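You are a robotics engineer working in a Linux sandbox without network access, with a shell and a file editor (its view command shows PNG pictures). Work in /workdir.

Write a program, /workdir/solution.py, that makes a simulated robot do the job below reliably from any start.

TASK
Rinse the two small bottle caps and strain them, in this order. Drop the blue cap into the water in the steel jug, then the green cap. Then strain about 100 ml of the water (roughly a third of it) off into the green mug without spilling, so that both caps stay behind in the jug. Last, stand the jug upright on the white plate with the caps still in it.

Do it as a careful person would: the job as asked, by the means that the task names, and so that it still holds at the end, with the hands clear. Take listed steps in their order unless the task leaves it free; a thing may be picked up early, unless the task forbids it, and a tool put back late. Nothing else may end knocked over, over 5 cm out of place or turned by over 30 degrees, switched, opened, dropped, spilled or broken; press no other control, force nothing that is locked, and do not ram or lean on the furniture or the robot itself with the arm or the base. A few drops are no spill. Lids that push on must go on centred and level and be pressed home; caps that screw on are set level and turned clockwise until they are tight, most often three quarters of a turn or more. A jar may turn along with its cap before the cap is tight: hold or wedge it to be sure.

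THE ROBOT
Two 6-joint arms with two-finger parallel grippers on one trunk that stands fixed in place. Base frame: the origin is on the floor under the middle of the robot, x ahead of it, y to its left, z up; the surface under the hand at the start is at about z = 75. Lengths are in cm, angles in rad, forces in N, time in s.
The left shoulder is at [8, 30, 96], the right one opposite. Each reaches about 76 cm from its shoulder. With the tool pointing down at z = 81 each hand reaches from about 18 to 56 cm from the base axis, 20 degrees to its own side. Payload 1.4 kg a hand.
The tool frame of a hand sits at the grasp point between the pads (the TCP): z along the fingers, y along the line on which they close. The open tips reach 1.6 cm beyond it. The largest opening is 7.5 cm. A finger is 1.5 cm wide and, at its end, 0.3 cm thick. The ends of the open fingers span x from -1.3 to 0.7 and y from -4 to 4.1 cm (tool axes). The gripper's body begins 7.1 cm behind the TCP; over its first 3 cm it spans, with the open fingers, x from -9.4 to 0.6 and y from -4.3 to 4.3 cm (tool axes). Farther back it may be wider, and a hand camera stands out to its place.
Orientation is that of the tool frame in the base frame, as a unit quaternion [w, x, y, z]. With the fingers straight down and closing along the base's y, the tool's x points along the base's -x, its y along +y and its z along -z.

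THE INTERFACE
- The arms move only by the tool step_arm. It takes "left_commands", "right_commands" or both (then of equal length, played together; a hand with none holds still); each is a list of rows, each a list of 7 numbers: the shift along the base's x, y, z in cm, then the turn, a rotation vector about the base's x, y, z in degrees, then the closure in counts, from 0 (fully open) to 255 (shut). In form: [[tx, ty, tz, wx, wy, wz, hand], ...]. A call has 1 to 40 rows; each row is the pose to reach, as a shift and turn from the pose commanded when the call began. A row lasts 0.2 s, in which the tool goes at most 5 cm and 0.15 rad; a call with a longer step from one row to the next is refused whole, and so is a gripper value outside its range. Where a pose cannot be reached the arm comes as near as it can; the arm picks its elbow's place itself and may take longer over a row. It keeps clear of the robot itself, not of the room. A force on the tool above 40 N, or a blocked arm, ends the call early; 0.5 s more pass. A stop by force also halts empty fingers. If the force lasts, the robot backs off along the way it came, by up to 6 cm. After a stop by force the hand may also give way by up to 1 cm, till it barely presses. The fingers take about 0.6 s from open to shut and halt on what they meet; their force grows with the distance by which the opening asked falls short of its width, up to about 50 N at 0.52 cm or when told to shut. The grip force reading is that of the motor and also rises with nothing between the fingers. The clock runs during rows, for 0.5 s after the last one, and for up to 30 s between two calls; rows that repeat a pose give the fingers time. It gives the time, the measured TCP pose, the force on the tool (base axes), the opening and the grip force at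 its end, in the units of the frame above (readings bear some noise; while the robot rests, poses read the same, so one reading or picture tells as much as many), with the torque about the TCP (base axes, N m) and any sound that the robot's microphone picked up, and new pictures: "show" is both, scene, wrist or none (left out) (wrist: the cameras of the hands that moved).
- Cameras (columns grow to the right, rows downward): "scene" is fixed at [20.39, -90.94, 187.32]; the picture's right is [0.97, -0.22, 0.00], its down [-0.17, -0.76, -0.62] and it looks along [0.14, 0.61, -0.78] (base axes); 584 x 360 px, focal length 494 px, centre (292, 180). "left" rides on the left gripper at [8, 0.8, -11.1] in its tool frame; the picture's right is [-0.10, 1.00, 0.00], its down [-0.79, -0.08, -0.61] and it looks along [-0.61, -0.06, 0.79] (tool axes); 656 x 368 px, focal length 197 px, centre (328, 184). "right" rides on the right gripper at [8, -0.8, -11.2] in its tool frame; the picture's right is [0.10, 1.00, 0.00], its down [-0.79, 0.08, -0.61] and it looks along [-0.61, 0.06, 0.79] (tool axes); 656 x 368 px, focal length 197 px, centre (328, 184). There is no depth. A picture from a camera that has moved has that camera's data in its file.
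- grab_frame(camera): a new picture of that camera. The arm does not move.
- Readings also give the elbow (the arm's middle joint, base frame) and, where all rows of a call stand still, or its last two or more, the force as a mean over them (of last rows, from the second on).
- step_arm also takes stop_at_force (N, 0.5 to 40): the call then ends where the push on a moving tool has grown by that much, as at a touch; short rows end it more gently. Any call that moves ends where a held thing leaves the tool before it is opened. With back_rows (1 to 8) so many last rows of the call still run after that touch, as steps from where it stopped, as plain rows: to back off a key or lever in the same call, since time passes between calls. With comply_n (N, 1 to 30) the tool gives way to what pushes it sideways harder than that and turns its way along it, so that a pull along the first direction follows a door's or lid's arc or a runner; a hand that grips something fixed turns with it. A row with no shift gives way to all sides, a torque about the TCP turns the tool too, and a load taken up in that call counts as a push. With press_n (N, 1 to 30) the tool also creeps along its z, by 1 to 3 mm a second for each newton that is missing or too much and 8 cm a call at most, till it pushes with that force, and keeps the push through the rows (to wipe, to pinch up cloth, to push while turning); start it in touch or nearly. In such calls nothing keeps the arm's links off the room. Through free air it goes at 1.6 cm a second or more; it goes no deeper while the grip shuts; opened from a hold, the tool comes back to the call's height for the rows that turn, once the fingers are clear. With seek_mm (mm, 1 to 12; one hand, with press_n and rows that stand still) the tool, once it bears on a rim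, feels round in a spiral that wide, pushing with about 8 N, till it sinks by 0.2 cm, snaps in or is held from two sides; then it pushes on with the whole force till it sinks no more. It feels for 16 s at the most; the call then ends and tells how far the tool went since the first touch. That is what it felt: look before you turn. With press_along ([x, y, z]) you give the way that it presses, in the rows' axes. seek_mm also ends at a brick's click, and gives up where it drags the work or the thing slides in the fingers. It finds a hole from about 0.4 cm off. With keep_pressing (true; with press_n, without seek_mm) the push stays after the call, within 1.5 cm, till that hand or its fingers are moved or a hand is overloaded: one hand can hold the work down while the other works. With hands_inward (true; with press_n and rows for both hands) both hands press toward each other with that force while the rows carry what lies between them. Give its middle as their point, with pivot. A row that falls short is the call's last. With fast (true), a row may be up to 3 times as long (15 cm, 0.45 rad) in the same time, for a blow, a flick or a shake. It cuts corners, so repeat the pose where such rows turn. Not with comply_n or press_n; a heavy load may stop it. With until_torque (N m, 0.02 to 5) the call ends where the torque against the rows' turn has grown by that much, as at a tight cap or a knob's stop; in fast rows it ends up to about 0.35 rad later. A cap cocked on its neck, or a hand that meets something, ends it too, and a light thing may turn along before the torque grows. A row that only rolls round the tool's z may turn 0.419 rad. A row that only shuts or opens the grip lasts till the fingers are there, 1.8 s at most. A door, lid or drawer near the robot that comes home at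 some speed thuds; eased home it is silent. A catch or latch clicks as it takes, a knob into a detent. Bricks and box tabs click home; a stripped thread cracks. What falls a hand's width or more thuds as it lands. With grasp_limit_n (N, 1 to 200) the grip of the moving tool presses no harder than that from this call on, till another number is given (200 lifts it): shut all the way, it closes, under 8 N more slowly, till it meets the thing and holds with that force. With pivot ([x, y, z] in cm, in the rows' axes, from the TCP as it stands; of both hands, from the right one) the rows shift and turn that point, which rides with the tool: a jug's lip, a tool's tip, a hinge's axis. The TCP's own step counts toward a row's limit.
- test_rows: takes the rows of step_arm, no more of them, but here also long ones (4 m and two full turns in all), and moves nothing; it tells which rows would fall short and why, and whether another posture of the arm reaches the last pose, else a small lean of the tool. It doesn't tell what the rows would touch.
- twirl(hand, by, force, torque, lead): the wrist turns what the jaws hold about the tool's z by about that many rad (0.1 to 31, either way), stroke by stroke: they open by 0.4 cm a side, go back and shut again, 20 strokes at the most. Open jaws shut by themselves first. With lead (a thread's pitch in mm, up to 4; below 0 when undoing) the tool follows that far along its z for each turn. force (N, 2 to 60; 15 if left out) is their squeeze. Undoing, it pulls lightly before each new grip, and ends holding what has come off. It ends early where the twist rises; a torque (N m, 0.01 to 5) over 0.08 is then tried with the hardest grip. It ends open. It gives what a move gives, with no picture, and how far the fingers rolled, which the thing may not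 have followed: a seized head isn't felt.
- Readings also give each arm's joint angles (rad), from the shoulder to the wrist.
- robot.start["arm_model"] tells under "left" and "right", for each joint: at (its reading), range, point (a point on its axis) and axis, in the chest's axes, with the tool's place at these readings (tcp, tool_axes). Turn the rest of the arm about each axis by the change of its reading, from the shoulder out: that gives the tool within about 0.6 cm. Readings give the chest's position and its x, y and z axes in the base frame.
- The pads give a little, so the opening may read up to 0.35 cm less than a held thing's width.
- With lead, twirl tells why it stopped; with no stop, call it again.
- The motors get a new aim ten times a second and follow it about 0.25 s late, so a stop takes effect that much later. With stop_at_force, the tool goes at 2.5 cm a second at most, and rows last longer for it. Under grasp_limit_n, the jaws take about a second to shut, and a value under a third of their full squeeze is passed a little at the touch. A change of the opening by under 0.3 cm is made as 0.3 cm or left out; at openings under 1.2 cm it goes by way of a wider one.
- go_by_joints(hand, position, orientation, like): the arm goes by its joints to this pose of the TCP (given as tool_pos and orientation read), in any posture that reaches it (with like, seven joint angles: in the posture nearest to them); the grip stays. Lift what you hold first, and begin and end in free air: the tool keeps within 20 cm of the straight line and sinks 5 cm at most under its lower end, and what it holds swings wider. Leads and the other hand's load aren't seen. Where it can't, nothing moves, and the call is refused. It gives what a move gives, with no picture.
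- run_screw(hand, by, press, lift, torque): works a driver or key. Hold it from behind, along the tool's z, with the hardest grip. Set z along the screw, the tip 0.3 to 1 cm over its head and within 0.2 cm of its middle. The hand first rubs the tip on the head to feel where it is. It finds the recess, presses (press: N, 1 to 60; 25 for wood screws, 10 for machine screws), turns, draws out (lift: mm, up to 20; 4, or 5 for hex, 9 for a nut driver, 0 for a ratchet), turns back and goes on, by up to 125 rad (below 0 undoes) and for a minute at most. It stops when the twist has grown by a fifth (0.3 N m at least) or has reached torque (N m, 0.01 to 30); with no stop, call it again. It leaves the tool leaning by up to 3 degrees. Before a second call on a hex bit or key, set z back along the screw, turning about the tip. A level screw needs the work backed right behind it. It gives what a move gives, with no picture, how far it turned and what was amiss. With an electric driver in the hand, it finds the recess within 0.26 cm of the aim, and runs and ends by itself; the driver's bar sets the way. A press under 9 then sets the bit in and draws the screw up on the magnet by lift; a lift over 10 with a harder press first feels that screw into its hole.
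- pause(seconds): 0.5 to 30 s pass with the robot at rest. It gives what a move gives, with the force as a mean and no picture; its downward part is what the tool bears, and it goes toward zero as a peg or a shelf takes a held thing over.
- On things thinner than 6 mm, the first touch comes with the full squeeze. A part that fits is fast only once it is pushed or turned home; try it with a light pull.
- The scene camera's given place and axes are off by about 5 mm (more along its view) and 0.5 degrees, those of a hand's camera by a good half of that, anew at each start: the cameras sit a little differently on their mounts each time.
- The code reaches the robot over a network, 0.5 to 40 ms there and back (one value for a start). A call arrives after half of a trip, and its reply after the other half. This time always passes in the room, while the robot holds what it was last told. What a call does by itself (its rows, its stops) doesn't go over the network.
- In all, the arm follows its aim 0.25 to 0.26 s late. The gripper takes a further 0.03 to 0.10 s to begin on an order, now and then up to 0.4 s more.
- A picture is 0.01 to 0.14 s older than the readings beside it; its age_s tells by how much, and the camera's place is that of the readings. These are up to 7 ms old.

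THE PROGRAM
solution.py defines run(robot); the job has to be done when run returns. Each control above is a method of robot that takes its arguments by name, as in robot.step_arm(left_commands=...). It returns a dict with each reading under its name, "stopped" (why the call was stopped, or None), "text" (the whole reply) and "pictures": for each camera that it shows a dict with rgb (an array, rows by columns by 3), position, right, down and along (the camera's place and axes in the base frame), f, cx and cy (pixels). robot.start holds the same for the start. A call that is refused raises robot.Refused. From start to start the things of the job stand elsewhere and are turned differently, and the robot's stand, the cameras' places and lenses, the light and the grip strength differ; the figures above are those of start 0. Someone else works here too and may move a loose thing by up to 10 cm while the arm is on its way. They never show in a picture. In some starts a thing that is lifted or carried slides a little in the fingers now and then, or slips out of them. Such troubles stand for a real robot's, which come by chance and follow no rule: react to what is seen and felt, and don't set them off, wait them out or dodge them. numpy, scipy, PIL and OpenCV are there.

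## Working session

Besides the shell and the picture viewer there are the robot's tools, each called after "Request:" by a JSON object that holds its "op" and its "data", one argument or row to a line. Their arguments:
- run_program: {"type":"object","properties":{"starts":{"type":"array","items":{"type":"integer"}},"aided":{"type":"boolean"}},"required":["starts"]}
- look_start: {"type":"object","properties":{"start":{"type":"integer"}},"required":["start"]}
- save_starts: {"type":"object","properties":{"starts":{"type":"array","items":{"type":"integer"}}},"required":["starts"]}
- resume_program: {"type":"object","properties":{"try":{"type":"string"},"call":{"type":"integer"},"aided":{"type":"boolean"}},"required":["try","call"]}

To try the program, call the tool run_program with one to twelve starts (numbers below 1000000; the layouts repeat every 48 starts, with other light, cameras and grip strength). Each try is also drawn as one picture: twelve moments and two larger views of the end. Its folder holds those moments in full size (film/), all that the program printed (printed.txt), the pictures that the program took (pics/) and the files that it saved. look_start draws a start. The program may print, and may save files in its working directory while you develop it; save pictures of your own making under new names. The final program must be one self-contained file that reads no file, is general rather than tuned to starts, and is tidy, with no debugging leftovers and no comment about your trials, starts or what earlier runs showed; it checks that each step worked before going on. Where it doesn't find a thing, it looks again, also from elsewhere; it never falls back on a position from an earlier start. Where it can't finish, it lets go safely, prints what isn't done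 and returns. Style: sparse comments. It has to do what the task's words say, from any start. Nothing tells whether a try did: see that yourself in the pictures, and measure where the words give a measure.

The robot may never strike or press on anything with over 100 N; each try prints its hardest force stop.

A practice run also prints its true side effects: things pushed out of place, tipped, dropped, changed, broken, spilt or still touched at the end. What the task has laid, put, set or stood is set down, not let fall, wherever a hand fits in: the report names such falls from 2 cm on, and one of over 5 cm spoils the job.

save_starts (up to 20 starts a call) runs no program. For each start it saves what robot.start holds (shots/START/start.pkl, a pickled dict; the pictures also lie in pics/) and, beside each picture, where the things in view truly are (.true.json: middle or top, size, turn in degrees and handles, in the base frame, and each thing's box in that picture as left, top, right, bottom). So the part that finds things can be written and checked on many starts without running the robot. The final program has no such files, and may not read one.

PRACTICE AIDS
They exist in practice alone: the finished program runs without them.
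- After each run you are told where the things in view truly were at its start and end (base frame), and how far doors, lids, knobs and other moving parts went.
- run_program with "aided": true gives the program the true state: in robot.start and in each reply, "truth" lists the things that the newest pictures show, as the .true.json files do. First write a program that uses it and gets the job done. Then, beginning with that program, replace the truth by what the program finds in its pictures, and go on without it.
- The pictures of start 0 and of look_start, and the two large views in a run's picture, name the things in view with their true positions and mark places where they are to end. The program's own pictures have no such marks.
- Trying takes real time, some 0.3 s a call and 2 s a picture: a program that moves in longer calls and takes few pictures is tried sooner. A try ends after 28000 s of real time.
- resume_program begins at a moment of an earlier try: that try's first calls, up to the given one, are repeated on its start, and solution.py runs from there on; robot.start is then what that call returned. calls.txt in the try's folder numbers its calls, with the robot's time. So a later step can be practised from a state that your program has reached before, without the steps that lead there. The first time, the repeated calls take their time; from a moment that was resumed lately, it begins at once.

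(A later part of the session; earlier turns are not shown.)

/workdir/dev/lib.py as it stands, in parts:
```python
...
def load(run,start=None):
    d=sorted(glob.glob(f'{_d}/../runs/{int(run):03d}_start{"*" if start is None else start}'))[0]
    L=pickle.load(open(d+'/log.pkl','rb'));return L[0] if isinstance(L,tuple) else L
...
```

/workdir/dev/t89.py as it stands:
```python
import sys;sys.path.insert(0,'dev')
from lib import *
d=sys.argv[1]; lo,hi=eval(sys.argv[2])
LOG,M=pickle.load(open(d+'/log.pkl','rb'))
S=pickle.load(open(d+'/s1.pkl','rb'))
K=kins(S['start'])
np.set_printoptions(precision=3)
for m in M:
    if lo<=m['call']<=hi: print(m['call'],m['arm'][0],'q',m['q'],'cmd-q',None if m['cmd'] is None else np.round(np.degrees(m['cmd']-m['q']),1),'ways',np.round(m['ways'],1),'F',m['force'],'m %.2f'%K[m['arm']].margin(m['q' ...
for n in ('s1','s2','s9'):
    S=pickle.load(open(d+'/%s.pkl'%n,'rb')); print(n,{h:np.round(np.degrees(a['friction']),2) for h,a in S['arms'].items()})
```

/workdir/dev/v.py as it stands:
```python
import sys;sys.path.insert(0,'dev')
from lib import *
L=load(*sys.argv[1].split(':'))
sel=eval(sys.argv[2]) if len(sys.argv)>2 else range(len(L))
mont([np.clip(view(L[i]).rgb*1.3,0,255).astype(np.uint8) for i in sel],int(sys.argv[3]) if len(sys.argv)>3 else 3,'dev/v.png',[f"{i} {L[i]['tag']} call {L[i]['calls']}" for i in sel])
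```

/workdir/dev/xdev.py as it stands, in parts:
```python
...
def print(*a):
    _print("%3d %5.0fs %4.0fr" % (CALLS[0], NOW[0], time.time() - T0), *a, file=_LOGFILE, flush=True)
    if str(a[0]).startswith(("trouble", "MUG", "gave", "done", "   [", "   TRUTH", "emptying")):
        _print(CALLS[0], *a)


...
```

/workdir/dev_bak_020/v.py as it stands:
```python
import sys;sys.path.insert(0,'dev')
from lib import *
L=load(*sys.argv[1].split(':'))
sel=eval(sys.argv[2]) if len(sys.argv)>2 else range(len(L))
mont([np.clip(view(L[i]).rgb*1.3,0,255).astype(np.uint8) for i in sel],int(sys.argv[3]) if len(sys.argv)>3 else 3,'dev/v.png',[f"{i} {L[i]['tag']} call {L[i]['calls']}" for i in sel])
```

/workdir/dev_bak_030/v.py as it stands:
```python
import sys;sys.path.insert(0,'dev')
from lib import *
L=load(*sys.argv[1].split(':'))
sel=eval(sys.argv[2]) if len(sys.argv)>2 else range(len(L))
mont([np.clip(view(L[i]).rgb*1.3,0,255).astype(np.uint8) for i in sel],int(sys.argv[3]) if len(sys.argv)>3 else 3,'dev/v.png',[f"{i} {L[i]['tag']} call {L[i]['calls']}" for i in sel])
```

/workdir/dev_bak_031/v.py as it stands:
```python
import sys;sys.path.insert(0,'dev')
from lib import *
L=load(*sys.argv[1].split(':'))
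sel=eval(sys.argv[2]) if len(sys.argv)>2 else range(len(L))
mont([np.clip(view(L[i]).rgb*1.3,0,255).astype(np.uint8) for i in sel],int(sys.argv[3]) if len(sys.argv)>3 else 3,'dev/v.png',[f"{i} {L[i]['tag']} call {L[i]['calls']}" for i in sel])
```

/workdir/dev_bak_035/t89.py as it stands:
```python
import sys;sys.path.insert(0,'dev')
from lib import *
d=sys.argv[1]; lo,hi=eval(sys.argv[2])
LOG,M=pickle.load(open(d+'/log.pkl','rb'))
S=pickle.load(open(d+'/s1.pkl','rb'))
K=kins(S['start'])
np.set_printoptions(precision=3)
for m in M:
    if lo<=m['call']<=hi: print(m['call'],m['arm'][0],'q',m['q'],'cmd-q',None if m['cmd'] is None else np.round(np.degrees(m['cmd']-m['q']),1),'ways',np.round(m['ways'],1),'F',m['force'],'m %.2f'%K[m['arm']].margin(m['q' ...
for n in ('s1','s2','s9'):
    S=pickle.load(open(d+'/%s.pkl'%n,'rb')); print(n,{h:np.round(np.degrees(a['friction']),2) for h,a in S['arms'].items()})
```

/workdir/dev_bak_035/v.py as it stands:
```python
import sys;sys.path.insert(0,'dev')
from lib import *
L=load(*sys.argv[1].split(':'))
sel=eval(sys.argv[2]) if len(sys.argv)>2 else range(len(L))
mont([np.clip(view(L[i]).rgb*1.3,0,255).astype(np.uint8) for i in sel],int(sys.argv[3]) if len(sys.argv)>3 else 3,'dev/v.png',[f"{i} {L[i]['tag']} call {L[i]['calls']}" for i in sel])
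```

```bash
cd /workdir; cat dev/xdev.py
```

```text
import pickle, time
LOG, TRUTH, MOVES, CALLS, SEEN = [], {}, [], [0], {}
np.set_printoptions(precision=2, suppress=True, linewidth=190)
T0 = time.time()
NOW = [0.0]
_print = print


_LOGFILE = open("log.txt", "w")


def print(*a):
    _print("%3d %5.0fs %4.0fr" % (CALLS[0], NOW[0], time.time() - T0), *a, file=_LOGFILE, flush=True)
    if str(a[0]).startswith(("trouble", "MUG", "gave", "done", "   [", "   TRUTH", "emptying")):
        _print(CALLS[0], *a)


def _note(reply):
    NOW[0] = reply.get("time", NOW[0])
    for t in reply.get("truth", []):
        n = {3.2: 'blue', 2.7: 'green', 11.6: 'mug', 12.5: 'jug', 20.0: 'plate'}.get(t['size'][0], t["name"])
        if n in TRUTH and n in ("mug", "plate") and np.linalg.norm(np.subtract(t["centre"], TRUTH[n]["centre"])) > 0.3:
            print("   TRUTH", n, "went", TRUTH[n]["centre"], "->", t["centre"])
        TRUTH[n], SEEN[n] = t, CALLS[0]
    return reply


def tpose(n):
    t = TRUTH[n]
    c = np.array(t["centre"]) - heading(rad(t["yaw"])) * (1.85 if n in ("jug", "mug") else 0)
    return standing(c, rad(t["yaw"]))


def err(P, n):
    if n not in TRUTH:
        return ""
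    T = tpose(n)
    return np.r_[P[:2, 3] - T[:2, 3], np.degrees(wrap(bearing(P[:3, 0]) - bearing(T[:3, 0]))) * (n in ("jug", "mug"))]


def jt(J=None):
    if "jug" not in TRUTH:
        return "" if J is None else "J %s tilt %.1f" % (J[:3, 3], np.degrees(np.arccos(J[2, 2])))
    t = TRUTH["jug"]
    s = "true %s yaw %s tilt %s (call %d)" % (t["centre"], t["yaw"], t["tilt"], SEEN.get("jug", -1))
    if J is not None:
        s += " | believed %s yaw %.0f tilt %.1f" % (apply(J, [1.85, 0, 5.5]), np.degrees(bearing(J[:3, 0])), np.degrees(np.arccos(min(1, J[2, 2]))))
    return s


def keep(cell, tag, v):
    v.index = len(LOG)
    LOG.append(dict(tag=tag, jpg=cv2.imencode(".jpg", v.rgb.astype(np.uint8), [cv2.IMWRITE_JPEG_QUALITY, 98, cv2.IMWRITE_JPEG_SAMPLING_FACTOR, cv2.IMWRITE_JPEG_SAMPLING_FACTOR_444])[1], pose=v.pose, f=v.f, centre=v.centre, free=np.packbits(v.free), time=cell.last["time"], truth=dict(TRUTH),
                    things=dict(cell.things), tools={h: a.pose for h, a in cell.arms.items()}, widths={h: a.width for h, a in cell.arms.items()}, calls=CALLS[0], notes=[]))


class Spy:
    def __init__(self, robot):
        self._r = robot

    def __getattr__(self, k):
        a = getattr(self._r, k)
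        if k in ("step_arm", "grab_frame", "pause"):
            def call(**kw):
                CALLS[0] += 1
                r = _note(a(**kw))
                for key in r:
                    if "out of reach" in key:
                        print("   [ short:", r[key], "]")
                if k != "grab_frame" and (r.get("sound") or r.get("stopped")):
                    print("   [", r.get("sound"), r.get("stopped"), "]")
                return r
            return call
        return a


def wrapped(cls, name):
    def deco(f):
        inner = getattr(cls, name)
        setattr(cls, name, lambda self, *a, **kw: f(inner, self, *a, **kw))
    return deco


@wrapped(Arm, "look")
def _(inner, self, learn=False):
    n, before = len(self.cal.shots), self.pose
    v = inner(self, learn)
    if len(self.cal.shots) == n and learn:
        print("   look", len(LOG), self.name, "not located")
    elif self.cal.count(self.name) > 8 and gap(before, self.pose)[0] > 0.15:
        print("   look", len(LOG), self.name, "shift", self.pose[:3, 3] - before[:3, 3])
    keep(self.cell, self.name, v)
    return v


@wrapped(Cell, "scene")
def _(inner, self):
    v = inner(self)
    keep(self, "scene", v)
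    return v


@wrapped(Arm, "step")
def _(inner, self, rows, **kw):
    r = inner(self, rows, **kw)
    x = np.array(rows[-1])
    cmd = nudged(self.command, np.r_[x[:3], rad(x[3:6])], self.command[:3, 3])
    MOVES.append(dict(arm=self.name, cmd=self.kin.ik(cmd), q=self.q, ways=self.ways, load=self.load, own=self.kin.torques(self.q), all=self.torques(self.q), call=CALLS[0], force=self.reading("force"), width=self.width))
    return r


@wrapped(Arm, "through")
def _(inner, self, poses, loads=None):
    inner(self, poses, loads)
    d, a = gap(self.pose, poses[-1])
    if self.load and self.excess_lag(self.q, self.command[:3, 3]) > 0.3:
        print("   lag %.1f" % (self.safe_lag + self.excess_lag(self.q, self.command[:3, 3])))
    if d > 0.6 or a > rad(1.5):
        print("   off", self.name, self.pose[:3, 3] - poses[-1][:3, 3], "%.1f deg" % np.degrees(a), "load %.2f" % self.load)


@wrapped(Arm, "relax")
def _(inner, self):
    before, lead = self.pose, self.command[:3, 3] - self.aim(self.q, self.ways, 0.0)[:3, 3]
    inner(self)
    print("   relax", self.name, "lead", lead, "went", self.pose[:3, 3] - before[:3, 3], self.reading("force"), jt())


@wrapped(Arm, "jaws")
def _(inner, self, width, force=200):
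    inner(self, width, force)
    if width == 0:
        print("   shut", self.name, self.width, self.reading("grip_force"))


_find, _near, _droop, _steps, _water, _inside = find, find_near, jug_droop, blue_steps, mug_water, shows_inside


def note(views, *what):
    for v in views:
        if hasattr(v, "index"):
            LOG[v.index]["notes"].append(what)
    return [getattr(v, "index", -1) for v in views]


def find(views, name, *a, **kw):
    T, s = _find(views, name, *a, **kw)
    i = note(views, name, T, s)
    if len(a) < 3 and not QUIET:
        print("   find", i, name, "%.2f" % s, T[:2, 3], err(T, name))
    return T, s


QUIET = []


def find_near(views, name, T):
    r = _near(views, name, T)
    if not QUIET:
        print("   near", [getattr(v, "index", -1) for v in views], name, "%.2f hidden %.2f" % r[1:], r[0][:2, 3] - T[:2, 3], err(r[0], name))
    return r


@wrapped(Cell, "note")
def _(inner, self, name, T, views):
    inner(self, name, T, views)
    if name == "mug":
        print("   ear", err(self.things[name], name), "votes %.2f" % self.votes.max())


@wrapped(Cell, "moved")
def _(inner, self, name, views):
    QUIET.append(1)
    before = self.things[name]
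    r = inner(self, name, views)
    QUIET.pop()
    _, s, h = _near(self.unobstructed(name, views), name, before)
    if r or s + 1.2 * self.SURE[name] * h < self.SURE[name] or len(views) > 1:
        print("   moved?", [v.index for v in views], name, r, "near %.2f hidden %.2f" % (s, h), self.place(name)[:2] - before[:2, 3], err(self.things[name], name))
    return r


def jug_droop(view, expected):
    a = _droop(view, expected)
    note([view], "droop", view.pose, expected, a)
    DROOP[0] = a
    if not expected or np.isnan(a):
        print("   foot", getattr(view, "index", -1), "%.1f" % np.degrees(a))
    return a


DROOP = [None]


@wrapped(Jug, "update")
def _(inner, self):
    DROOP[0] = None
    v = inner(self)
    t = TRUTH.get("jug", {})
    J = self.cell.things["jug"]
    print("   hang", v.index, "seen", None if DROOP[0] is None else round(np.degrees(DROOP[0] - self.zero), 1), "droop %.1f tilt %.1f" % (np.degrees(self.droop), np.degrees(np.arccos(min(1, J[2, 2])))),
          "true", t.get("tilt"), t and np.subtract(apply(J, [1.85, 0, 5.5]), t["centre"]))
    return v


def blue_steps(view, T):
    c = _steps(view, T)
    s = np.nan_to_num(c)
    print("   steps", note([view], "steps", T, c), "peak %.3f at %.0f ml, from %.1f" % (s.max(), 39.6 * (MUG_LEVELS[np.argmax(s)] - MUG_FLOOR), MUG_LEVELS[np.argmax(np.isfinite(c))]))
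    return c


def shows_inside(view, J, name):
    a = _inside(view, J, name)
    print("   inside", note([view], "inside", J, name, a), name, "%.1f" % a, TRUTH.get(name, {}).get("centre", ""))
    return a


def gname(grip):
    T = grip.pose
    return "%s lean %.0f at %.0f" % ("handle" if grip.on_handle else "rim", np.degrees(np.arccos(-T[2, 2])), np.degrees(bearing(T[:3, 3])))


@wrapped(Jug, "plan")
def _(inner, self, options):
    t = time.time()
    arm, grip, rest = inner(self, options)
    print("plan", options.__name__, arm.name, gname(grip), None if rest is None else (rest[:2, 3], round(np.degrees(bearing(rest[:3, 0])))), "%.1fs" % (time.time() - t))
    return arm, grip, rest


@wrapped(Jug, "tip")
def _(inner, self, pour, keep):
    print("tip az %.0f skew %.0f rise %.1f water %.0f keep %.0f" % (np.degrees(wrap(pour.azimuth - self.arm.outward(self.cell.place("mug")))), np.degrees(pour.skew), pour.rise, self.water, keep))
    inner(self, pour, keep)


@wrapped(Jug, "measure")
def _(inner, self):
    inner(self)
    print("MUG %.0f kept %.0f sum %.0f" % (self.poured, self.water, self.poured + self.water))


def dump(cell, name, **more):
    c = cell.calibration
    state = dict(things=cell.things, calls=CALLS[0], truth=TRUTH, **more,
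                 arms={h: {k: v for k, v in a.__dict__.items() if k not in ("cell", "cal", "kin")} for h, a in cell.arms.items()})
    state["cal"] = dict(x=c.x, shots=c.shots, given=c.scene_given, scene={k: v for k, v in c.scene.__dict__.items() if k != "cache"})
    state["start"] = {k: v for k, v in cell.robot.start.items() if k in ("arm_model", "chest position", "left_orientation", "right_orientation", "left_tool_pos", "right_tool_pos")}
    state["start"]["pictures"] = {h: dict(p, rgb=np.zeros((2, 2, 3))) for h, p in cell.robot.start["pictures"].items()}
    pickle.dump(state, open(name + ".pkl", "wb"))
    print("== dumped", name, "at call", CALLS[0])


def restore(robot, path):
    state = pickle.load(open(path, "rb"))
    now = robot.start
    robot = Spy(robot)
    robot.start = {**now, **state["start"]}
    cell = Cell(robot)
    cell.last = now
    c, s = cell.calibration, state["cal"]
    v = View.__new__(View)
    v.__dict__.update(s["scene"], cache={})
    c.begin(v)
    c.x, c.shots, c.scene_given = s["x"], s["shots"], s["given"]
    cell.things = state["things"]
    cell.brink = state.get("brink", cell.brink)
    TRUTH.update(state["truth"])
    CALLS[0] = state["calls"]
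    for h, a in cell.arms.items():
        a.__dict__.update(state["arms"][h])
        a.load = a.load or 0.0
    return cell


def save():
    pickle.dump((LOG, MOVES), open("log.pkl", "wb"))


def traced(cls, name):
    inner = getattr(cls, name)
    def f(self, *a, **kw):
        print(">>", cls.__name__, getattr(self, "name", ""), name, *[getattr(x, "name", x) for x in a if isinstance(x, (str, Arm))])
        r = inner(self, *a, **kw)
        if cls is Jug and name in ("set_down",):
            print("   after", name, jt(self.cell.things["jug"]), self.arm and self.arm.width)
        return r
    setattr(cls, name, f)


for _c, _ns in ((Cap, "pick drop in_jug"), (Jug, "take carry set_down put_down measure tip strain serve"), (Cell, "study")):
    for _n in _ns.split():
        traced(_c, _n)


def empty_mug(cell, arms=None):
    """Practice only: the spill report then tells what was in the mug."""
    mug = cell.place("mug")
    best = []
    for arm in arms or cell.arms.values():
        obstacles = cell.obstacles(arm, ("mug",))
        out = arm.outward(mug)
        ear = bearing(cell.things["mug"][:3, 0])
        for side, lean, high in grid([-1, 1], rad([25, 40, 55]), [12, 18]):
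            at = mug + heading(out + side * np.pi / 2) * 3.7 + UP * 7.3 - heading(out) * (1.5 * lean - 0.3)
            T = tips_at(at + heading(out) * 1.5, out, lean)
            up = tool_pose(at + UP * high, out, rad(90))
            way = [T, shifted(T, UP * 5), up] + [turned(up, heading(out) * a * side, up[:3, 3]) for a in rad([40, 80, 112])]
            if all(arm.ik(P) is not None and arm.kin.margin(arm.ik(P)) > 0.02 for P in way):
                room = min(obstacles.room(arm.balls(arm.ik(P), 3)) for P in way)
                best.append((-min(room, 3) + lean + high / 20 + 2 * (abs(wrap(out + side * np.pi / 2 - ear)) < 0.6), arm, way))
    _, arm, way = min(best, key=lambda b: b[0])
    print("emptying the mug with", arm.name, _)
    arm.jaws(3.0)
    arm.travel(way[1], 2.0)
    arm.line(way[0], 1.0)
    arm.jaws(0)
    for P in way[1:]:
        arm.line(P, 2, 0.12)
    cell.robot.pause(seconds=3)
    print("mug", TRUTH.get("mug"))
```

```bash
cd /workdir; head -90 runs/035_start28/log.txt; python dev/v.py 35:28 "[0,18,19,20,21,22]" 3
```

```text
  6    11s   16r    find [0] jug 0.63 [ 88.21 -29.06] [ 39.25 -26.82  18.58]
  6    11s   16r    find [0] mug 0.14 [33.52  3.  ] [ -20.51   22.89 -173.21]
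  6    11s   16r    find [0] plate 0.34 [62.36 28.77] [-0.24 -1.83  0.  ]
  6    11s   16r    find [0] blue 0.53 [40.01 13.7 ] [-0.49 -1.3   0.  ]
  6    11s   16r    find [0] green 0.61 [33.98 -7.92] [-0.52 -1.92  0.  ]
 41   116s  208r    find [18] jug 0.64 [ 87.69 -28.53] [ 38.72 -26.29  18.58]
 41   116s  209r    find [18] blue 0.18 [40.33 14.33] [-0.17 -0.67  0.  ]
 41   116s  209r    find [18] green 0.25 [34.05 -6.5 ] [-0.45 -0.5   0.  ]
 41   116s  209r >> Cell  study jug
 43   125s  230r    find [19] jug 0.35 [ 88.62 -18.71] [ 39.65 -16.47  -2.75]
 43   125s  231r    find [19] jug 0.59 [ 92.22 -11.74] [43.25 -9.51 -0.2 ]
 45   129s  244r    find [20] jug 0.59 [90.26 -5.93] [41.29 -3.7   6.21]
 47   134s  256r    find [21] jug 0.56 [87.98 -2.82] [39.01 -0.58 -5.  ]
 47   134s  256r >> Cell  study mug
 51   152s  291r    find [22] mug 0.55 [ 53.45 -20.69] [-0.57 -0.8   1.12]
 51   152s  291r    ear [-0.57 -0.8   0.  ] votes 0.29
 54   165s  315r    look 23 right not located
 54   165s  315r    find [23] mug 0.56 [ 53.31 -20.7 ] [-0.71 -0.82 69.68]
 54   165s  315r    ear [-0.71 -0.82  0.  ] votes 0.34
 54   165s  315r >> Cell  study plate
 57   177s  341r    find [24] plate 0.30 [ 87.88 -54.33] [ 25.27 -84.93   0.  ]
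 59   182s  355r    find [25] plate 0.84 [62.55 29.3 ] [-0.05 -1.3   0.  ]
 61   188s  369r    find [26] plate 0.82 [62.77 29.2 ] [ 0.17 -1.4   0.  ]
 62   190s  373r    off left [-0.06 -0.14 -0.7 ] 0.6 deg load 0.00
 64   196s  387r    find [27] blue 0.38 [40.43 14.45] [-0.07 -0.55  0.  ]
 64   196s  387r    find [27] green 0.47 [34.25 -6.63] [-0.25 -0.63  0.  ]
 64   196s  387r == dumped s1 at call 64
 65   196s  389r    moved? [28] jug True near 0.34 hidden 0.00 [-0.24 10.4 ] [  38.77    9.81 -128.79]
 65   196s  389r    moved? [28] plate False near 0.39 hidden 0.08 [0. 0.] [ 0.17 -1.4   0.  ]
 65   196s  390r >> Cap blue pick
 65   196s  390r trouble: no room to grasp the blue cap
 66   196s  392r    moved? [29] plate False near 0.39 hidden 0.08 [0. 0.] [ 0.17 -1.4   0.  ]
 67   196s  395r    find [30] blue 0.40 [40.25 14.44] [-0.25 -0.56  0.  ]
 67   196s  395r >> Cell  study blue
 69   203s  407r    find [31] blue 0.82 [40.25 14.06] [-0.25 -0.94  0.  ]
 69   203s  407r >> Cap blue pick
 69   203s  407r trouble: no room to grasp the blue cap
 71   203s  412r    find [33] blue 0.45 [40.56 13.58] [ 0.06 -1.42  0.  ]
 71   203s  412r >> Cell  study blue
 73   207s  418r    find [34] blue 0.82 [40.19 14.04] [-0.31 -0.96  0.  ]
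 73   207s  418r >> Cap blue pick
 73   207s  419r trouble: no room to grasp the blue cap
 75   207s  425r    find [36] blue 0.45 [40.56 13.56] [ 0.06 -1.44  0.  ]
 75   207s  425r >> Cell  study blue
 77   210s  431r    find [37] blue 0.82 [40.21 14.08] [-0.29 -0.92  0.  ]
 77   210s  431r >> Cap blue pick
 77   210s  431r trouble: no room to grasp the blue cap
 79   210s  437r    find [39] blue 0.44 [40.57 13.55] [ 0.07 -1.45  0.  ]
 79   210s  437r >> Cell  study blue
 81   214s  443r    find [40] blue 0.80 [40.21 14.1 ] [-0.29 -0.9   0.  ]
 81   214s  443r >> Cap blue pick
 81   214s  443r trouble: no room to grasp the blue cap
 83   214s  449r    find [42] blue 0.45 [40.57 13.54] [ 0.07 -1.46  0.  ]
 83   214s  449r >> Cell  study blue
 85   217s  455r    find [43] blue 0.82 [40.17 14.07] [-0.33 -0.93  0.  ]
 85   217s  455r >> Cap blue pick
 85   217s  455r trouble: no room to grasp the blue cap
 87   217s  461r    find [45] blue 0.44 [40.55 13.54] [ 0.05 -1.46  0.  ]
 87   217s  461r >> Cell  study blue
 89   220s  468r    find [46] blue 0.83 [40.14 14.11] [-0.36 -0.89  0.  ]
 89   220s  468r >> Cap blue pick
 89   220s  468r trouble: no room to grasp the blue cap
 91   220s  473r    find [48] blue 0.44 [40.56 13.54] [ 0.06 -1.46  0.  ]
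 91   220s  473r >> Cell  study blue
 93   224s  479r    find [49] blue 0.82 [40.19 14.1 ] [-0.31 -0.9   0.  ]
 93   224s  479r >> Cap blue pick
 93   224s  480r trouble: no room to grasp the blue cap
 95   224s  486r    find [51] blue 0.44 [40.56 13.55] [ 0.06 -1.45  0.  ]
 95   224s  486r >> Cell  study blue
 97   227s  493r    find [52] blue 0.83 [40.2  14.13] [-0.3  -0.87  0.  ]
 97   227s  493r >> Cap blue pick
 97   227s  493r trouble: no room to grasp the blue cap
 97   227s  493r gave up (no room to grasp the blue cap); not done: drop the blue cap into the jug, drop the green cap into the jug, strain 100 ml into the mug, stand the jug on the plate
 97   227s  493r == dumped s9 at call 97
```

View /workdir/dev/v.png

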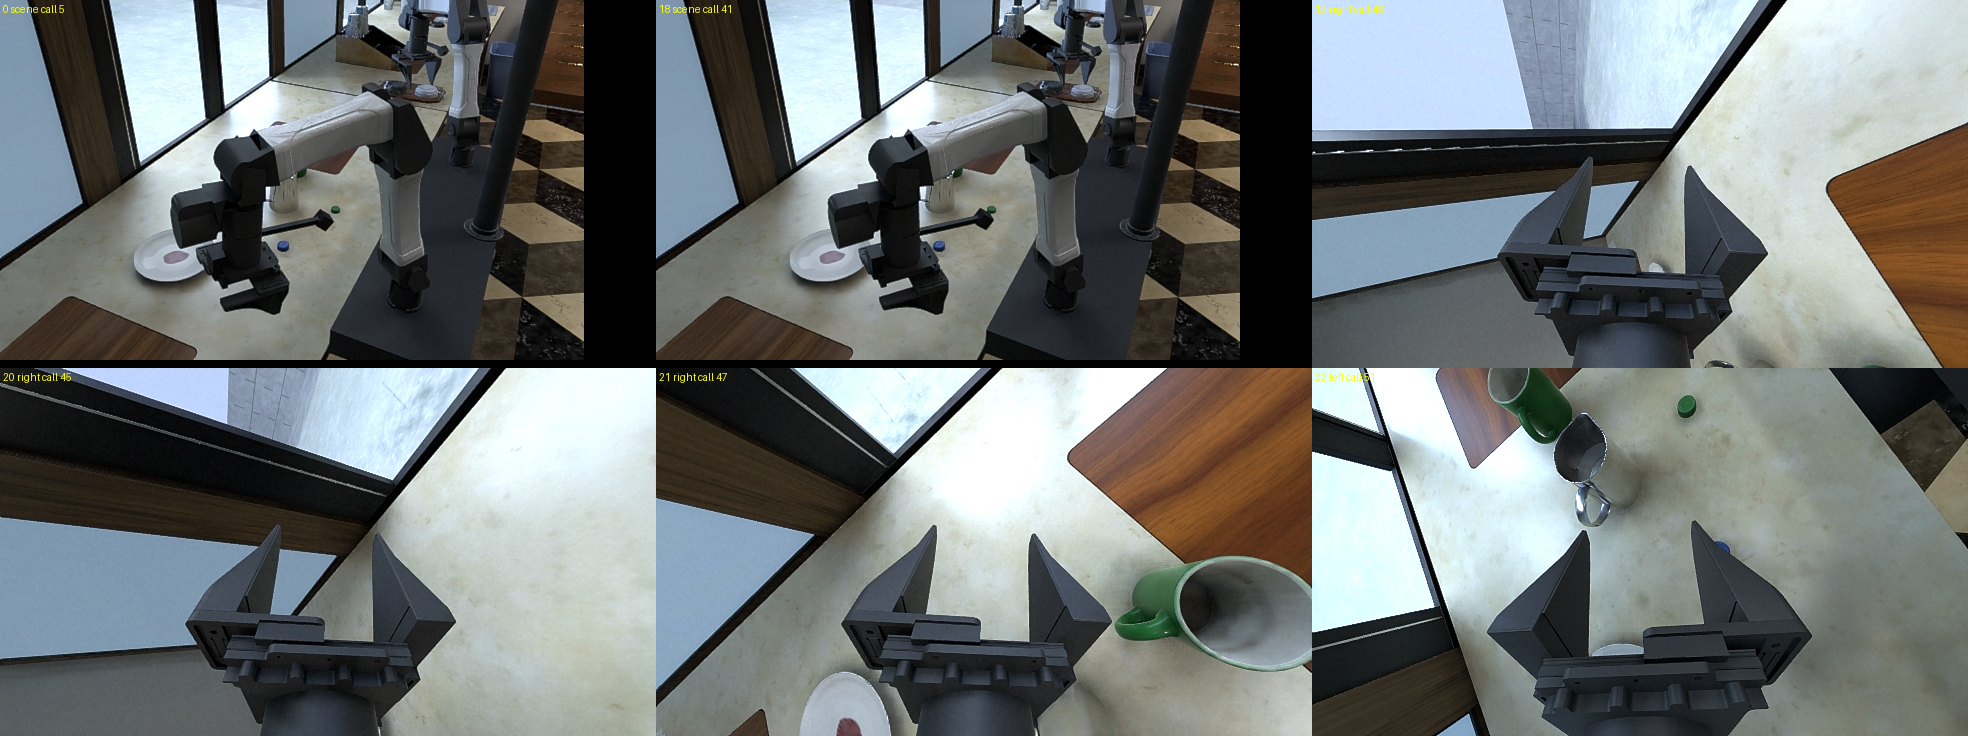

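```bash
cd /workdir; head -30 runs/035_start35/log.txt; python dev/v.py 35:35 "[0,18,19,20,21,22]" 3; cat dev/lib.py; ls shots; python - <<'E'
import pickle,glob,numpy as np
np.set_printoptions(precision=2,suppress=True)
for s in sorted(int(d.split('/')[-1]) for d in glob.glob('shots/*')):
    st=pickle.load(open(f'shots/{s}/start.pkl','rb'))
    p=st['pictures']['scene']
    print(s,np.array(p['position']),np.array(p['along']),p['f'], np.array(st['chest position']))
E
```

```text
  6    11s   18r    find [0] jug 0.57 [86.16 15.54] [ 41.27   8.65 159.54]
  6    11s   18r    find [0] mug 0.02 [ 43.12 -12.36] [ -4.66  -0.3  -16.25]
  6    11s   18r    find [0] plate 0.30 [26.62 25.95] [-36.48  -4.85   0.  ]
  6    11s   18r    find [0] blue 0.14 [36.55 23.5 ] [-0.45  0.4   0.  ]
  6    11s   19r    find [0] green 0.14 [ 45.76 -10.46] [ 14.76 -12.56   0.  ]
 29    79s  134r    look 12 right not located
 41   112s  187r    find [18] jug 0.60 [86.56  7.15] [ 41.67   0.26 158.3 ]
 41   112s  187r >> Cell  study jug
 43   121s  205r    look 19 left not located
 43   121s  205r    find [19] jug 0.57 [90.51  8.64] [ 45.62   1.76 159.47]
 43   121s  205r >> Cell  study mug
 46   136s  240r    find [20] mug 0.11 [ 47.22 -13.02] [ -0.57  -0.95 -15.79]
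 49   149s  269r    find [21] mug 0.01 [86.97 35.02] [ 39.18  47.08 -56.62]
 52   160s  293r    look 22 right not located
 52   160s  293r    find [22] mug 0.17 [ 47.05 -12.77] [  -0.74   -0.7  -122.5 ]
 54   165s  302r    look 23 right not located
 54   165s  303r    find [23] mug 0.69 [ 47.05 -12.67] [  -0.74   -0.61 -146.37]
 54   165s  303r    ear [ -0.74  -0.61 -20.  ] votes 0.00
 55   170s  313r    TRUTH mug went [49.3, -11.0, 79.7] -> [54.0, -5.6, 79.7]
 56   170s  315r    find [24] mug 0.67 [51.95 -7.64] [-0.51 -1.01 -4.5 ]
 56   170s  315r    ear [ -0.51  -1.01 -19.  ] votes 0.00
 58   177s  330r    look 25 right not located
 58   177s  330r    find [25] mug 0.46 [52.11 -7.66] [-0.36 -1.02 -2.37]
 58   177s  330r    ear [-0.36 -1.02  1.  ] votes 0.48
 58   177s  330r >> Cell  study plate
 60   182s  341r    find [26] plate 0.92 [63.2 29.7] [ 0.1 -1.1  0. ]
 63   194s  365r    find [27] plate 0.91 [63.23 29.67] [ 0.13 -1.13  0.  ]
 66   202s  381r    find [28] blue 0.28 [36.96 22.44] [-0.04 -0.66  0.  ]
 66   202s  381r    find [28] green 0.00 [ 15.31 -55.69] [-15.69 -57.79   0.  ]
 66   202s  381r == dumped s1 at call 66
import glob,os,pickle,json,sys,time
_d=os.path.dirname(os.path.abspath(__file__))
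for _f in sorted(glob.glob(_d+'/p[0-9]_*.py')): exec(compile(open(_f).read(),_f,'exec'),globals())
np.set_printoptions(precision=2,suppress=True,linewidth=170)
sys.path.insert(0,_d)
from mont import mont
def pose_of(reply, hand):
    w, x, y, z = reply[hand + "_orientation"]
    return frame(Rotation.from_quat([x, y, z, w]).as_matrix(), reply[hand + "_tool_pos"])
def shot(s):
    d=pickle.load(open(f'{_d}/../shots/{s}/start.pkl','rb'));T={}
    for c in ['scene','right','left']:
        for t in json.load(open(f'{_d}/../shots/{s}/pics/000_{c}.true.json'))['things']:
            n={3.2:'blue',2.7:'green',11.6:'mug',12.5:'jug',20.0:'plate'}[t['size'][0]];T[n]=t
    return d,T
def kins(S): return {h:Kinematics(S['arm_model'][h],np.array(S['chest position'])) for h in('left','right')}
from PIL import Image
def pics(run):
    d=glob.glob(f'{_d}/../runs/{int(run):03d}_*')[0];out=[]
    for f in sorted(glob.glob(d+'/pics/*.png')):
        p=json.load(open(f[:-4]+'.json'));p['rgb']=np.array(Image.open(f).convert('RGB'));n,c=os.path.basename(f)[:-4].split('_');out.append((int(n),c,p))
    return out
def mkview(t):
    v=View.__new__(View);v.rgb=t[0].astype(np.float32);v.pose,v.f,v.centre,v.free=t[1:5];v.hand=t[5];v.truth=t[6] if len(t)>6 else None;v.cache={};return v
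def load(run,start=None):
    d=sorted(glob.glob(f'{_d}/../runs/{int(run):03d}_start{"*" if start is None else start}'))[0]
    L=pickle.load(open(d+'/log.pkl','rb'));return L[0] if isinstance(L,tuple) else L
def view(e):
    v=View.__new__(View);v.rgb=(cv2.imdecode(e['jpg'],1) if 'jpg' in e else e['rgb']).astype(np.float32);v.pose,v.f,v.centre=e['pose'],e['f'],e['centre']
    v.free=e['free'] if e['free'].ndim==2 else np.unpackbits(e['free'])[:v.rgb.shape[0]*v.rgb.shape[1]].reshape(v.rgb.shape[:2]);v.cache={};return v
def crop(v,p,half=60,s=4,g=1.6,marks=()):
    u=v.pixels(p);im=cv2.getRectSubPix(v.rgb,(2*half,2*half),tuple(map(float,u)))
    im=np.clip(cv2.resize(im,None,fx=s,fy=s,interpolation=cv2.INTER_CUBIC)*g,0,255).astype(np.uint8)
    for P,c in marks:
        for x in (v.pixels(P)-u+half)*s-0.5: cv2.circle(im,tuple(int(a) for a in np.clip(x,-9,9999)),1,c,-1)
    return im
0
1
10
11
12
13
14
15
16
17
18
19
2
20
21
22
23
24
25
26
27
28
29
3
30
31
32
33
34
35
4
5
6
7
8
9
0 [ 20.39 -90.94 187.32] [ 0.14  0.61 -0.78] 494.5 [-0.01 -0.   96.  ]
1 [ 67.28  55.27 151.2 ] [-0.31 -0.68 -0.67] 494.5 [ 0. -0. 96.]
2 [ 78.23 -50.79 157.76] [-0.32  0.61 -0.72] 455.4 [ 0.    0.   96.02]
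3 [ 75.96 -71.   191.55] [-0.2   0.54 -0.82] 494.5 [-0.01 -0.   95.99]
4 [ 80.39  36.87 165.45] [-0.41 -0.46 -0.79] 490.4 [ 0.02 -0.   95.99]
5 [ 84.26  45.99 157.94] [-0.46 -0.52 -0.72] 453.1 [-0.01 -0.01 96.  ]
6 [ 87.74 -42.56 152.37] [-0.49  0.53 -0.69] 460.8 [-0.    0.02 96.  ]
7 [ 80.05  47.43 155.1 ] [-0.4  -0.54 -0.74] 408.8 [-0.01  0.01 95.99]
8 [ 29.42 -55.4  159.52] [ 0.03  0.67 -0.74] 355.9 [-0.02 -0.02 96.  ]
9 [ 78.55 -44.95 155.26] [-0.48  0.54 -0.69] 481.9 [ 0.01  0.01 96.  ]
10 [ 77.19 -26.43 167.64] [-0.4   0.38 -0.83] 455.9 [-0.01  0.01 96.01]
11 [ 94.74 -22.38 161.25] [-0.53  0.3  -0.79] 373.9 [-0.01  0.   95.99]
12 [ 91.53  73.   141.03] [-0.43 -0.67 -0.61] 368.6 [ 0.01  0.   96.  ]
13 [ 42.41 -47.39 166.52] [ 0.01  0.59 -0.8 ] 457.0 [ 0.01  0.01 96.02]
14 [ 72.62 -43.1  161.28] [-0.35  0.52 -0.78] 395.5 [ 0.02  0.   96.01]
15 [ 84.44 -42.41 152.62] [-0.48  0.52 -0.7 ] 458.5 [-0.    0.   96.01]
16 [ 67.32 -51.12 163.22] [-0.22  0.57 -0.79] 494.5 [ 0.   -0.01 96.  ]
17 [ 33.04 -44.4  170.51] [-0.01  0.65 -0.76] 485.6 [-0.    0.01 96.01]
18 [ 86.71 -47.99 154.08] [-0.49  0.49 -0.72] 406.9 [ 0.    0.01 96.02]
19 [ 80.43 -25.51 167.5 ] [-0.39  0.34 -0.86] 441.2 [ 0.    0.   96.02]
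20 [ 72.11  64.9  159.95] [-0.16 -0.6  -0.79] 374.3 [ 0.    0.02 95.99]
21 [-15.16  75.   186.58] [ 0.42 -0.54 -0.73] 494.5 [ 0.02  0.   96.01]
22 [ 69.26  68.13 148.22] [-0.18 -0.72 -0.67] 428.9 [-0.    0.01 95.99]
23 [ 92.43  67.69 143.97] [-0.4  -0.66 -0.63] 399.4 [ 0.01  0.   96.01]
24 [ 76.47 -35.41 163.72] [-0.37  0.47 -0.8 ] 452.8 [-0.01  0.01 96.  ]
25 [ 73.75  47.19 156.57] [-0.39 -0.52 -0.76] 407.4 [-0.01  0.01 96.  ]
26 [ 69.84  45.68 165.49] [-0.3  -0.43 -0.85] 418.3 [ 0.02 -0.01 96.01]
27 [ 74.48 -48.46 155.93] [-0.37  0.57 -0.73] 434.4 [ 0.01  0.01 96.01]
28 [ -5.05 101.42 157.06] [ 0.37 -0.76 -0.53] 494.5 [-0.02  0.   95.99]
29 [ 84.66  36.26 164.13] [-0.44 -0.46 -0.77] 461.0 [-0. -0. 96.]
30 [ 55.49  65.66 145.53] [-0.02 -0.79 -0.61] 471.3 [ 0. -0. 96.]
31 [ 44.17  49.08 168.89] [-0.11 -0.56 -0.82] 494.5 [ 0.    0.01 96.  ]
32 [ 76.88  56.68 152.34] [-0.38 -0.57 -0.73] 390.6 [-0.01  0.02 96.01]
33 [ 75.83  63.94 139.25] [-0.37 -0.72 -0.59] 364.3 [ 0.    0.   96.01]
34 [ 77.46 -47.4  165.46] [-0.28  0.47 -0.84] 403.7 [-0.03 -0.   96.  ]
35 [  9.45  76.53 139.36] [ 0.34 -0.76 -0.55] 422.9 [-0.02  0.01 96.01]
```

View /workdir/dev/v.png

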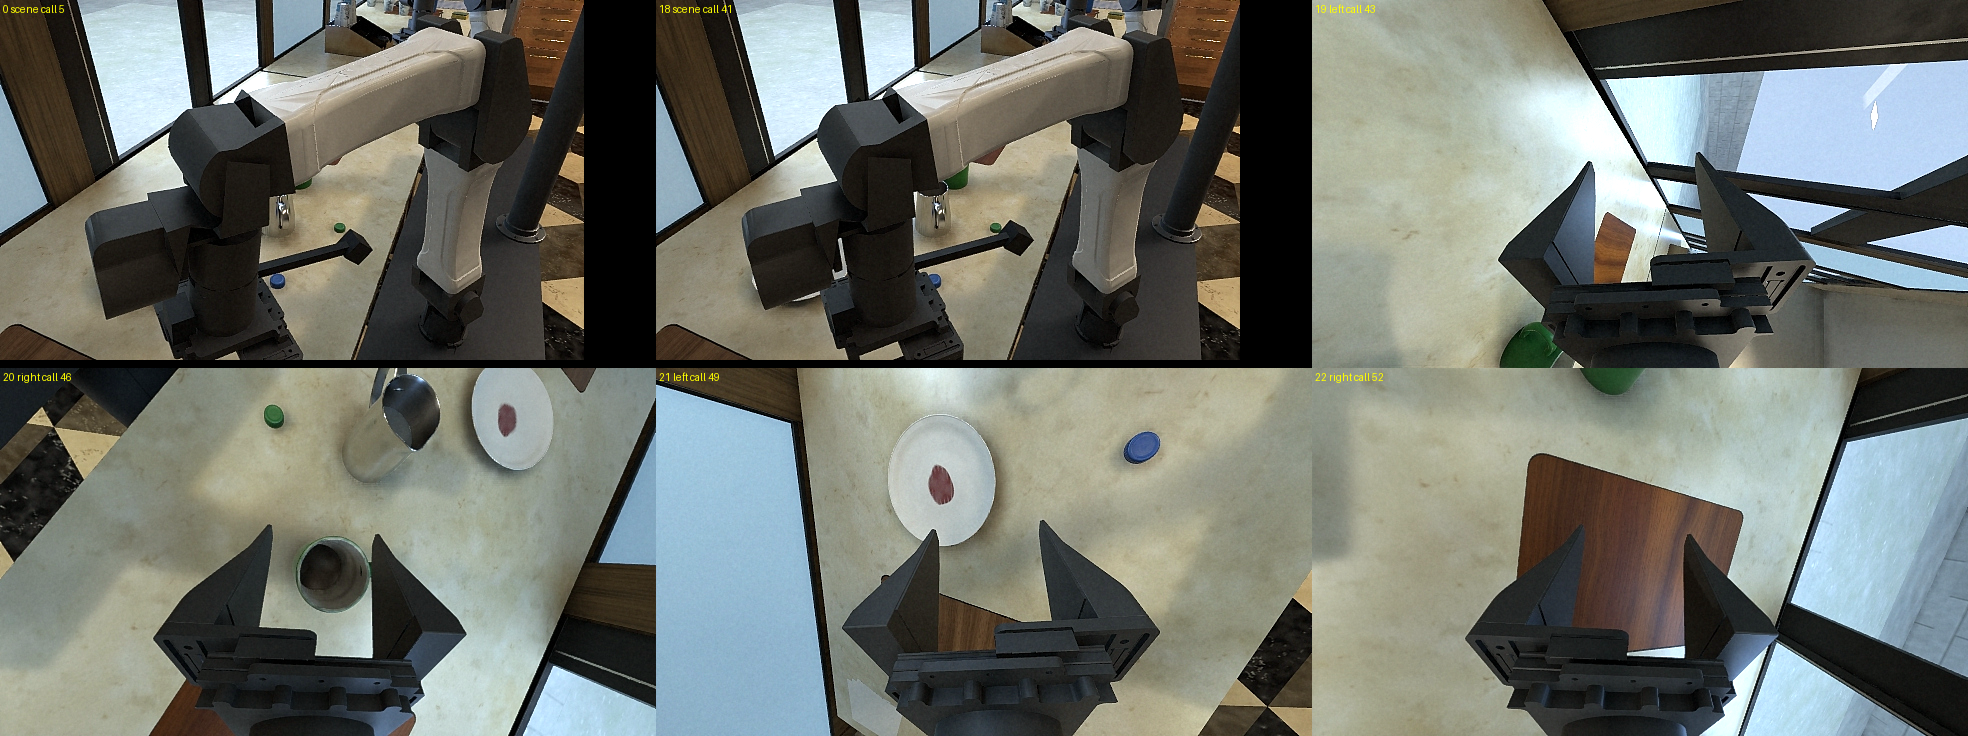

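```bash
cd /workdir; grep -n "" runs/035_start32/log.txt | sed -n '55,125p' | cut -c1-220; python dev/t89.py runs/035_start32 158,175; grep -n "" runs/035_start32/calls.txt | sed -n '158,176p' | cut -c1-200
```

```text
55: 98   245s  565r >> Cell  study jug
56:100   252s  586r    find [41] jug 0.77 [46.69 -1.06] [-0.31 -0.87 -1.96]
57:100   252s  588r plan pour_options right rim lean 20 at -76 (array([48.,  0.]), -140) 2.1s
58:100   252s  588r >> Jug  take right
59:108   265s  627r    moved? [42, 43] jug False near 0.86 hidden 0.00 [0. 0.] [-0.31 -0.87 -1.96]
60:112   271s  659r    shut right 0.57 58.2
61:114   275s  720r >> Jug  carry
62:115   275s  722r    hang 44 seen None droop 0.0 tilt 0.1 true 8 [-0.91 -0.87 -0.39]
63:118   278s  762r    hang 45 seen None droop 0.0 tilt 0.1 true 8 [-0.93 -0.49 -0.42]
64:119   278s  766r >> Jug  set_down
65:121   284s  848r    relax right lead [-0.12 -0.43 -0.93] went [-0.02 -0.    0.11] [3.8, 2.9, 2.1] true [47.4, -0.7, 80.9] yaw -137.0 tilt 8 (call 121)
66:123   288s  865r    off right [0.1  0.4  0.67] 1.1 deg load 0.00
67:124   290s  869r    after set_down true [47.6, -0.9, 80.5] yaw -137.0 tilt 0 (call 124) | believed [46.58 -1.19 80.5 ] yaw -140 tilt 0.0 None
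68:125   290s  872r >> Cell  study jug
69:127   295s  892r    find [48] jug 0.81 [48.58 -0.43] [-0.37 -0.79 -0.55]
70:127   295s  894r plan pour_options right handle lean 55 at 0 None 1.7s
71:127   295s  894r >> Jug  take right
72:135   314s  960r    shut right 1.2 57.5
73:138   320s  999r    foot 51 2.6
74:140   326s 1036r    relax right lead [-0.11  0.17  0.2 ] went [ 0.01 -0.1  -0.14] [-3.3, -1.9, 3.6] true [47.6, -0.8, 80.8] yaw -137.0 tilt 3 (call 140)
75:143   331s 1060r trouble: the jug slid as it was lifted
76:145   340s 1085r >> Jug  strain
77:145   340s 1085r >> Cell  study mug
78:147   346s 1105r    find [52] mug 0.33 [ 40.2  -23.55] [-0.66 -0.8  -2.37]
79:147   346s 1105r    ear [-0.66 -0.8   0.  ] votes 1.04
80:148   346s 1109r >> Cell  study jug
81:150   355s 1133r    find [54] jug 0.77 [48.63 -0.49] [-0.22 -0.95 -0.97]
82:150   355s 1135r plan pour_options right handle lean 55 at 0 None 1.6s
83:150   355s 1135r >> Jug  take right
84:160   376s 1203r    shut right 1.22 57.9
85:163   380s 1230r    foot 57 -2.7
86:163   380s 1230r >> Jug  carry
87:164   380s 1232r    hang 58 seen 0.0 droop 0.0 tilt 0.7 true 1 [-0.35 -1.06 -0.16]
88:165   386s 1299r    TRUTH mug went [40.7, -20.9, 79.7] -> [39.9, -21.2, 79.7]
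89:165   386s 1299r    [ None stopped in row 10 (right hand): the held thing left the tool; the commanded pose is now the measured one ]
90:165   386s 1299r trouble: the right arm was stopped: stopped in row 10 (right hand): the held thing left the tool; the commanded pose is now the measured one
91:169   394s 1355r    relax right lead [1.77 0.88 3.88] went [-2.64 -0.69 -7.04] [-4.3, 0.0, 7.6] true [42.4, -12.2, 80.5] yaw -154.0 tilt 0 (call 169)
92:171   403s 1432r    off right [-4.04 -2.87 -6.  ] 14.3 deg load 0.00
93:174   417s 1611r    TRUTH mug went [40.0, -21.4, 79.7] -> [39.4, -39.2, 79.7]
94:174   417s 1611r >> Jug  strain
95:174   417s 1611r >> Cell  study mug
96:176   422s 1746r    find [59] mug 0.11 [ 39.12 -36.  ] [-2.12  3.33 41.62]
97:176   422s 1746r    find [59] mug 0.26 [ 40.36 -40.58] [-0.89 -1.25 -4.59]
98:176   422s 1746r    ear [-0.89 -1.25 -6.  ] votes 0.63
99:177   430s 1922r    TRUTH mug went [39.4, -39.2, 79.7] -> [35.3, -42.4, 79.8]
100:178   430s 1930r    find [60] mug 0.38 [ 36.14 -43.34] [-1.01 -0.94 -1.03]
101:178   430s 1930r    ear [-1.01 -0.94 -5.  ] votes 0.73
102:179   435s 2059r    TRUTH mug went [35.3, -42.4, 79.8] -> [33.1, -48.8, 80.2]
103:180   435s 2067r    find [61] mug 0.30 [ 32.25 -52.73] [ -2.7   -4.03 -30.17]
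104:180   435s 2067r    ear [ -2.7   -4.03 172.  ] votes 0.17
105:181   440s 2174r    TRUTH mug went [33.1, -48.8, 80.2] -> [27.6, -55.1, 78.1]
106:182   440s 2185r    find [62] mug 0.25 [ 30.66 -59.83] [  2.02  -3.19 -27.45]
107:182   440s 2185r    ear [ 2.02 -3.19 51.  ] votes 0.75
108:183   444s 2255r    TRUTH mug went [27.6, -55.1, 78.1] -> [24.7, -62.7, 78.1]
109:184   444s 2262r    find [63] mug 0.32 [ 27.06 -64.47] [2.04 0.05 7.04]
110:184   444s 2262r    ear [  2.04   0.05 105.  ] votes 0.22
111:185   449s 2316r    TRUTH mug went [24.7, -62.7, 78.1] -> [22.3, -69.7, 79.4]
158 r q [ 0.569  0.504  2.276 -0.661  1.422 -0.051] cmd-q [ 0.1  0.6 -0.4  0.8  0.3  0.5] ways [ 1.  1. -1. -1.  1.  1.] F [-2.1, -2.6, 2.1] m 0.78 [44.5 -2.7 82.1]
159 r q [ 0.571  0.504  2.276 -0.653  1.417 -0.049] cmd-q [ 0.1  0.5  0.1  1.2 -0.1  0.5] ways [ 1.   0.8  0.1  1.  -0.2  1. ] F [0.1, -0.5, 1.5] m 0.78 [44.2 -2.6 82. ]
160 r q [ 0.572  0.504  2.276 -0.646  1.417 -0.052] cmd-q [ 0.1  0.5  0.1  0.8 -0.1  0.6] ways [ 1.   0.8  0.1  1.  -0.2  1. ] F [-0.9, -0.1, 2.5] m 0.78 [44.1 -2.7 81.9]
161 r q [ 0.569  0.393  2.253 -0.518  1.424 -0.044] cmd-q [ 0.1 -1.7 -0.9 -5.2 -0.4 -0.1] ways [ 0.  1.  1.  1.  1. -1.] F [1.2, 1.5, -3.9] m 0.80 [44.4 -2.8 85.3]
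162 r q [ 0.567  0.384  2.255 -0.511  1.405 -0.051] cmd-q [ 0.1 -2.8 -1.  -5.5 -0.5 -0. ] ways [-0.1 -1.   1.   1.  -1.  -1. ] F [4.5, 2.8, -6.2] m 0.80 [44.2 -2.7 85.6]
165 r q [ 0.375  0.11   2.372 -0.515  1.396 -0.061] cmd-q [-0.3 -0.6  0.4 -0.2 -0.1  0.1] ways [-1. -1.  1.  1. -1. -1.] F [-1.2, 0.7, 1.3] m 0.68 [ 46.8 -11.1  93.3]
166 r q [ 0.37   0.138  2.388 -0.443  1.396 -0.065] cmd-q [ 0.1 -2.2 -0.5 -3.5 -0.2 -0. ] ways [-1. -1.  1.  1. -1. -1.] F [-1.7, -0.9, 1.4] m 0.67 [ 45.4 -11.9  90.1]
167 r q [ 0.37   0.18   2.398 -0.374  1.403 -0.068] cmd-q [-0.2 -3.  -0.1 -3.3 -0.6 -0.1] ways [-1. -1.  1.  1. -1. -1.] F [-1.1, 1.0, 1.3] m 0.66 [ 43.8 -12.7  86.8]
168 r q [ 0.372  0.213  2.382 -0.384  1.391 -0.066] cmd-q [-0.3 -2.5  1.3  1.2  0.5 -0.4] ways [-1. -1.  1.  1. -1. -1.] F [-2.8, -0.3, 6.7] m 0.67 [ 44.1 -12.2  86.3]
169 r q [ 0.375  0.243  2.365 -0.394  1.377 -0.066] cmd-q [-0.3 -2.3  1.4  1.2  0.7 -0.2] ways [-1. -1.  1.  1. -1. -1.] F [-4.3, 0.0, 7.6] m 0.69 [ 44.3 -11.7  85.8]
170 r q [ 0.372  0.243  2.349 -0.403  1.382 -0.077] cmd-q [-0.2 -2.3  2.3  1.7  0.4  0.4] ways [-1. -1.  1.  1. -1. -1.] F [-2.2, 0.6, 10.9] m 0.71 [ 45.1 -11.7  86.5]
171 r q [ 0.55   0.093  2.347 -0.051  1.429 -0.052] cmd-q [-0.1 -5.4 -2.2 -5.6 -1.3  0.2] ways [ 0.8 -1.  -1.   1.   0.8  0.9] F [-0.2, 0.2, -8.4] m 0.71 [37.2 -8.3 87. ]
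172 r q [ 0.552  0.091  2.347 -0.051  1.429 -0.047] cmd-q [-0.2 -5.3 -2.2 -5.6 -1.3 -0.1] ways [ 0.8 -1.  -1.   1.   0.8  0.9] F [0.8, 1.1, -6.5] m 0.71 [37.2 -8.2 87.1]
173 r q [ 0.55   0.026  2.286  0.077  1.428 -0.049] cmd-q [-0.1 -4.5 -2.9 -5.7 -1.3  0. ] ways [ 0.6 -1.  -1.   1.   0.7  0.7] F [0.6, 0.3, -7.3] m 0.77 [37.2 -8.3 89.8]
174 r q [-0.808  0.119  1.546  1.326  1.574  0.089] cmd-q [ 3.4 -4.1 -5.9  3.2  1.7  2.3] ways [-1.  1. -1.  1.  1.  1.] F [-2.5, 2.6, -6.9] m 0.21 [ 26.5 -51.  101.5]
175 r q [-0.293  0.237  2.046  0.607  1.145  0.805] cmd-q [-0.2  1.7 -1.1 -0.8 -4.6  0.5] ways [ 1.  1.  1. -1. -1.  1.] F [-4.1, 1.1, -2.3] m 0.85 [ 40.4 -30.2  88.9]
s1 {'left': array([0.2 , 0.65, 0.33, 0.11, 0.25, 0.4 ]), 'right': array([0.17, 0.54, 0.32, 0.3 , 0.28, 0.28])}
s2 {'left': array([0.2 , 0.65, 0.29, 0.11, 0.25, 0.32]), 'right': array([0.2 , 0.48, 0.31, 0.38, 0.32, 0.33])}
158:158 373.4 s step_arm
159:159 374.3 s step_arm
160:160 375.8 s step_arm
161:161 379.6 s step_arm
162:162 380.5 s step_arm
163:163 380.5 s grab_frame
164:164 380.6 s grab_frame
165:165 386.0 s step_arm
166:166 388.5 s step_arm
167:167 390.9 s step_arm
168:168 393.2 s step_arm
169:169 394.3 s step_arm
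170:170 400.2 s step_arm
171:171 403.2 s step_arm
172:172 409.1 s step_arm
173:173 410.2 s step_arm
174:174 417.2 s step_arm
175:175 422.5 s step_arm
176:176 422.5 s grab_frameTraceback (most recent call last):
  File "/workdir/dev/t89.py", line 11, in <module>
    S=pickle.load(open(d+'/%s.pkl'%n,'rb')); print(n,{h:np.round(np.degrees(a['friction']),2) for h,a in S['arms'].items()})
                  ~~~~^^^^^^^^^^^^^^^^^^^^
FileNotFoundError: [Errno 2] No such file or directory: 'runs/035_start32/s9.pkl'
```

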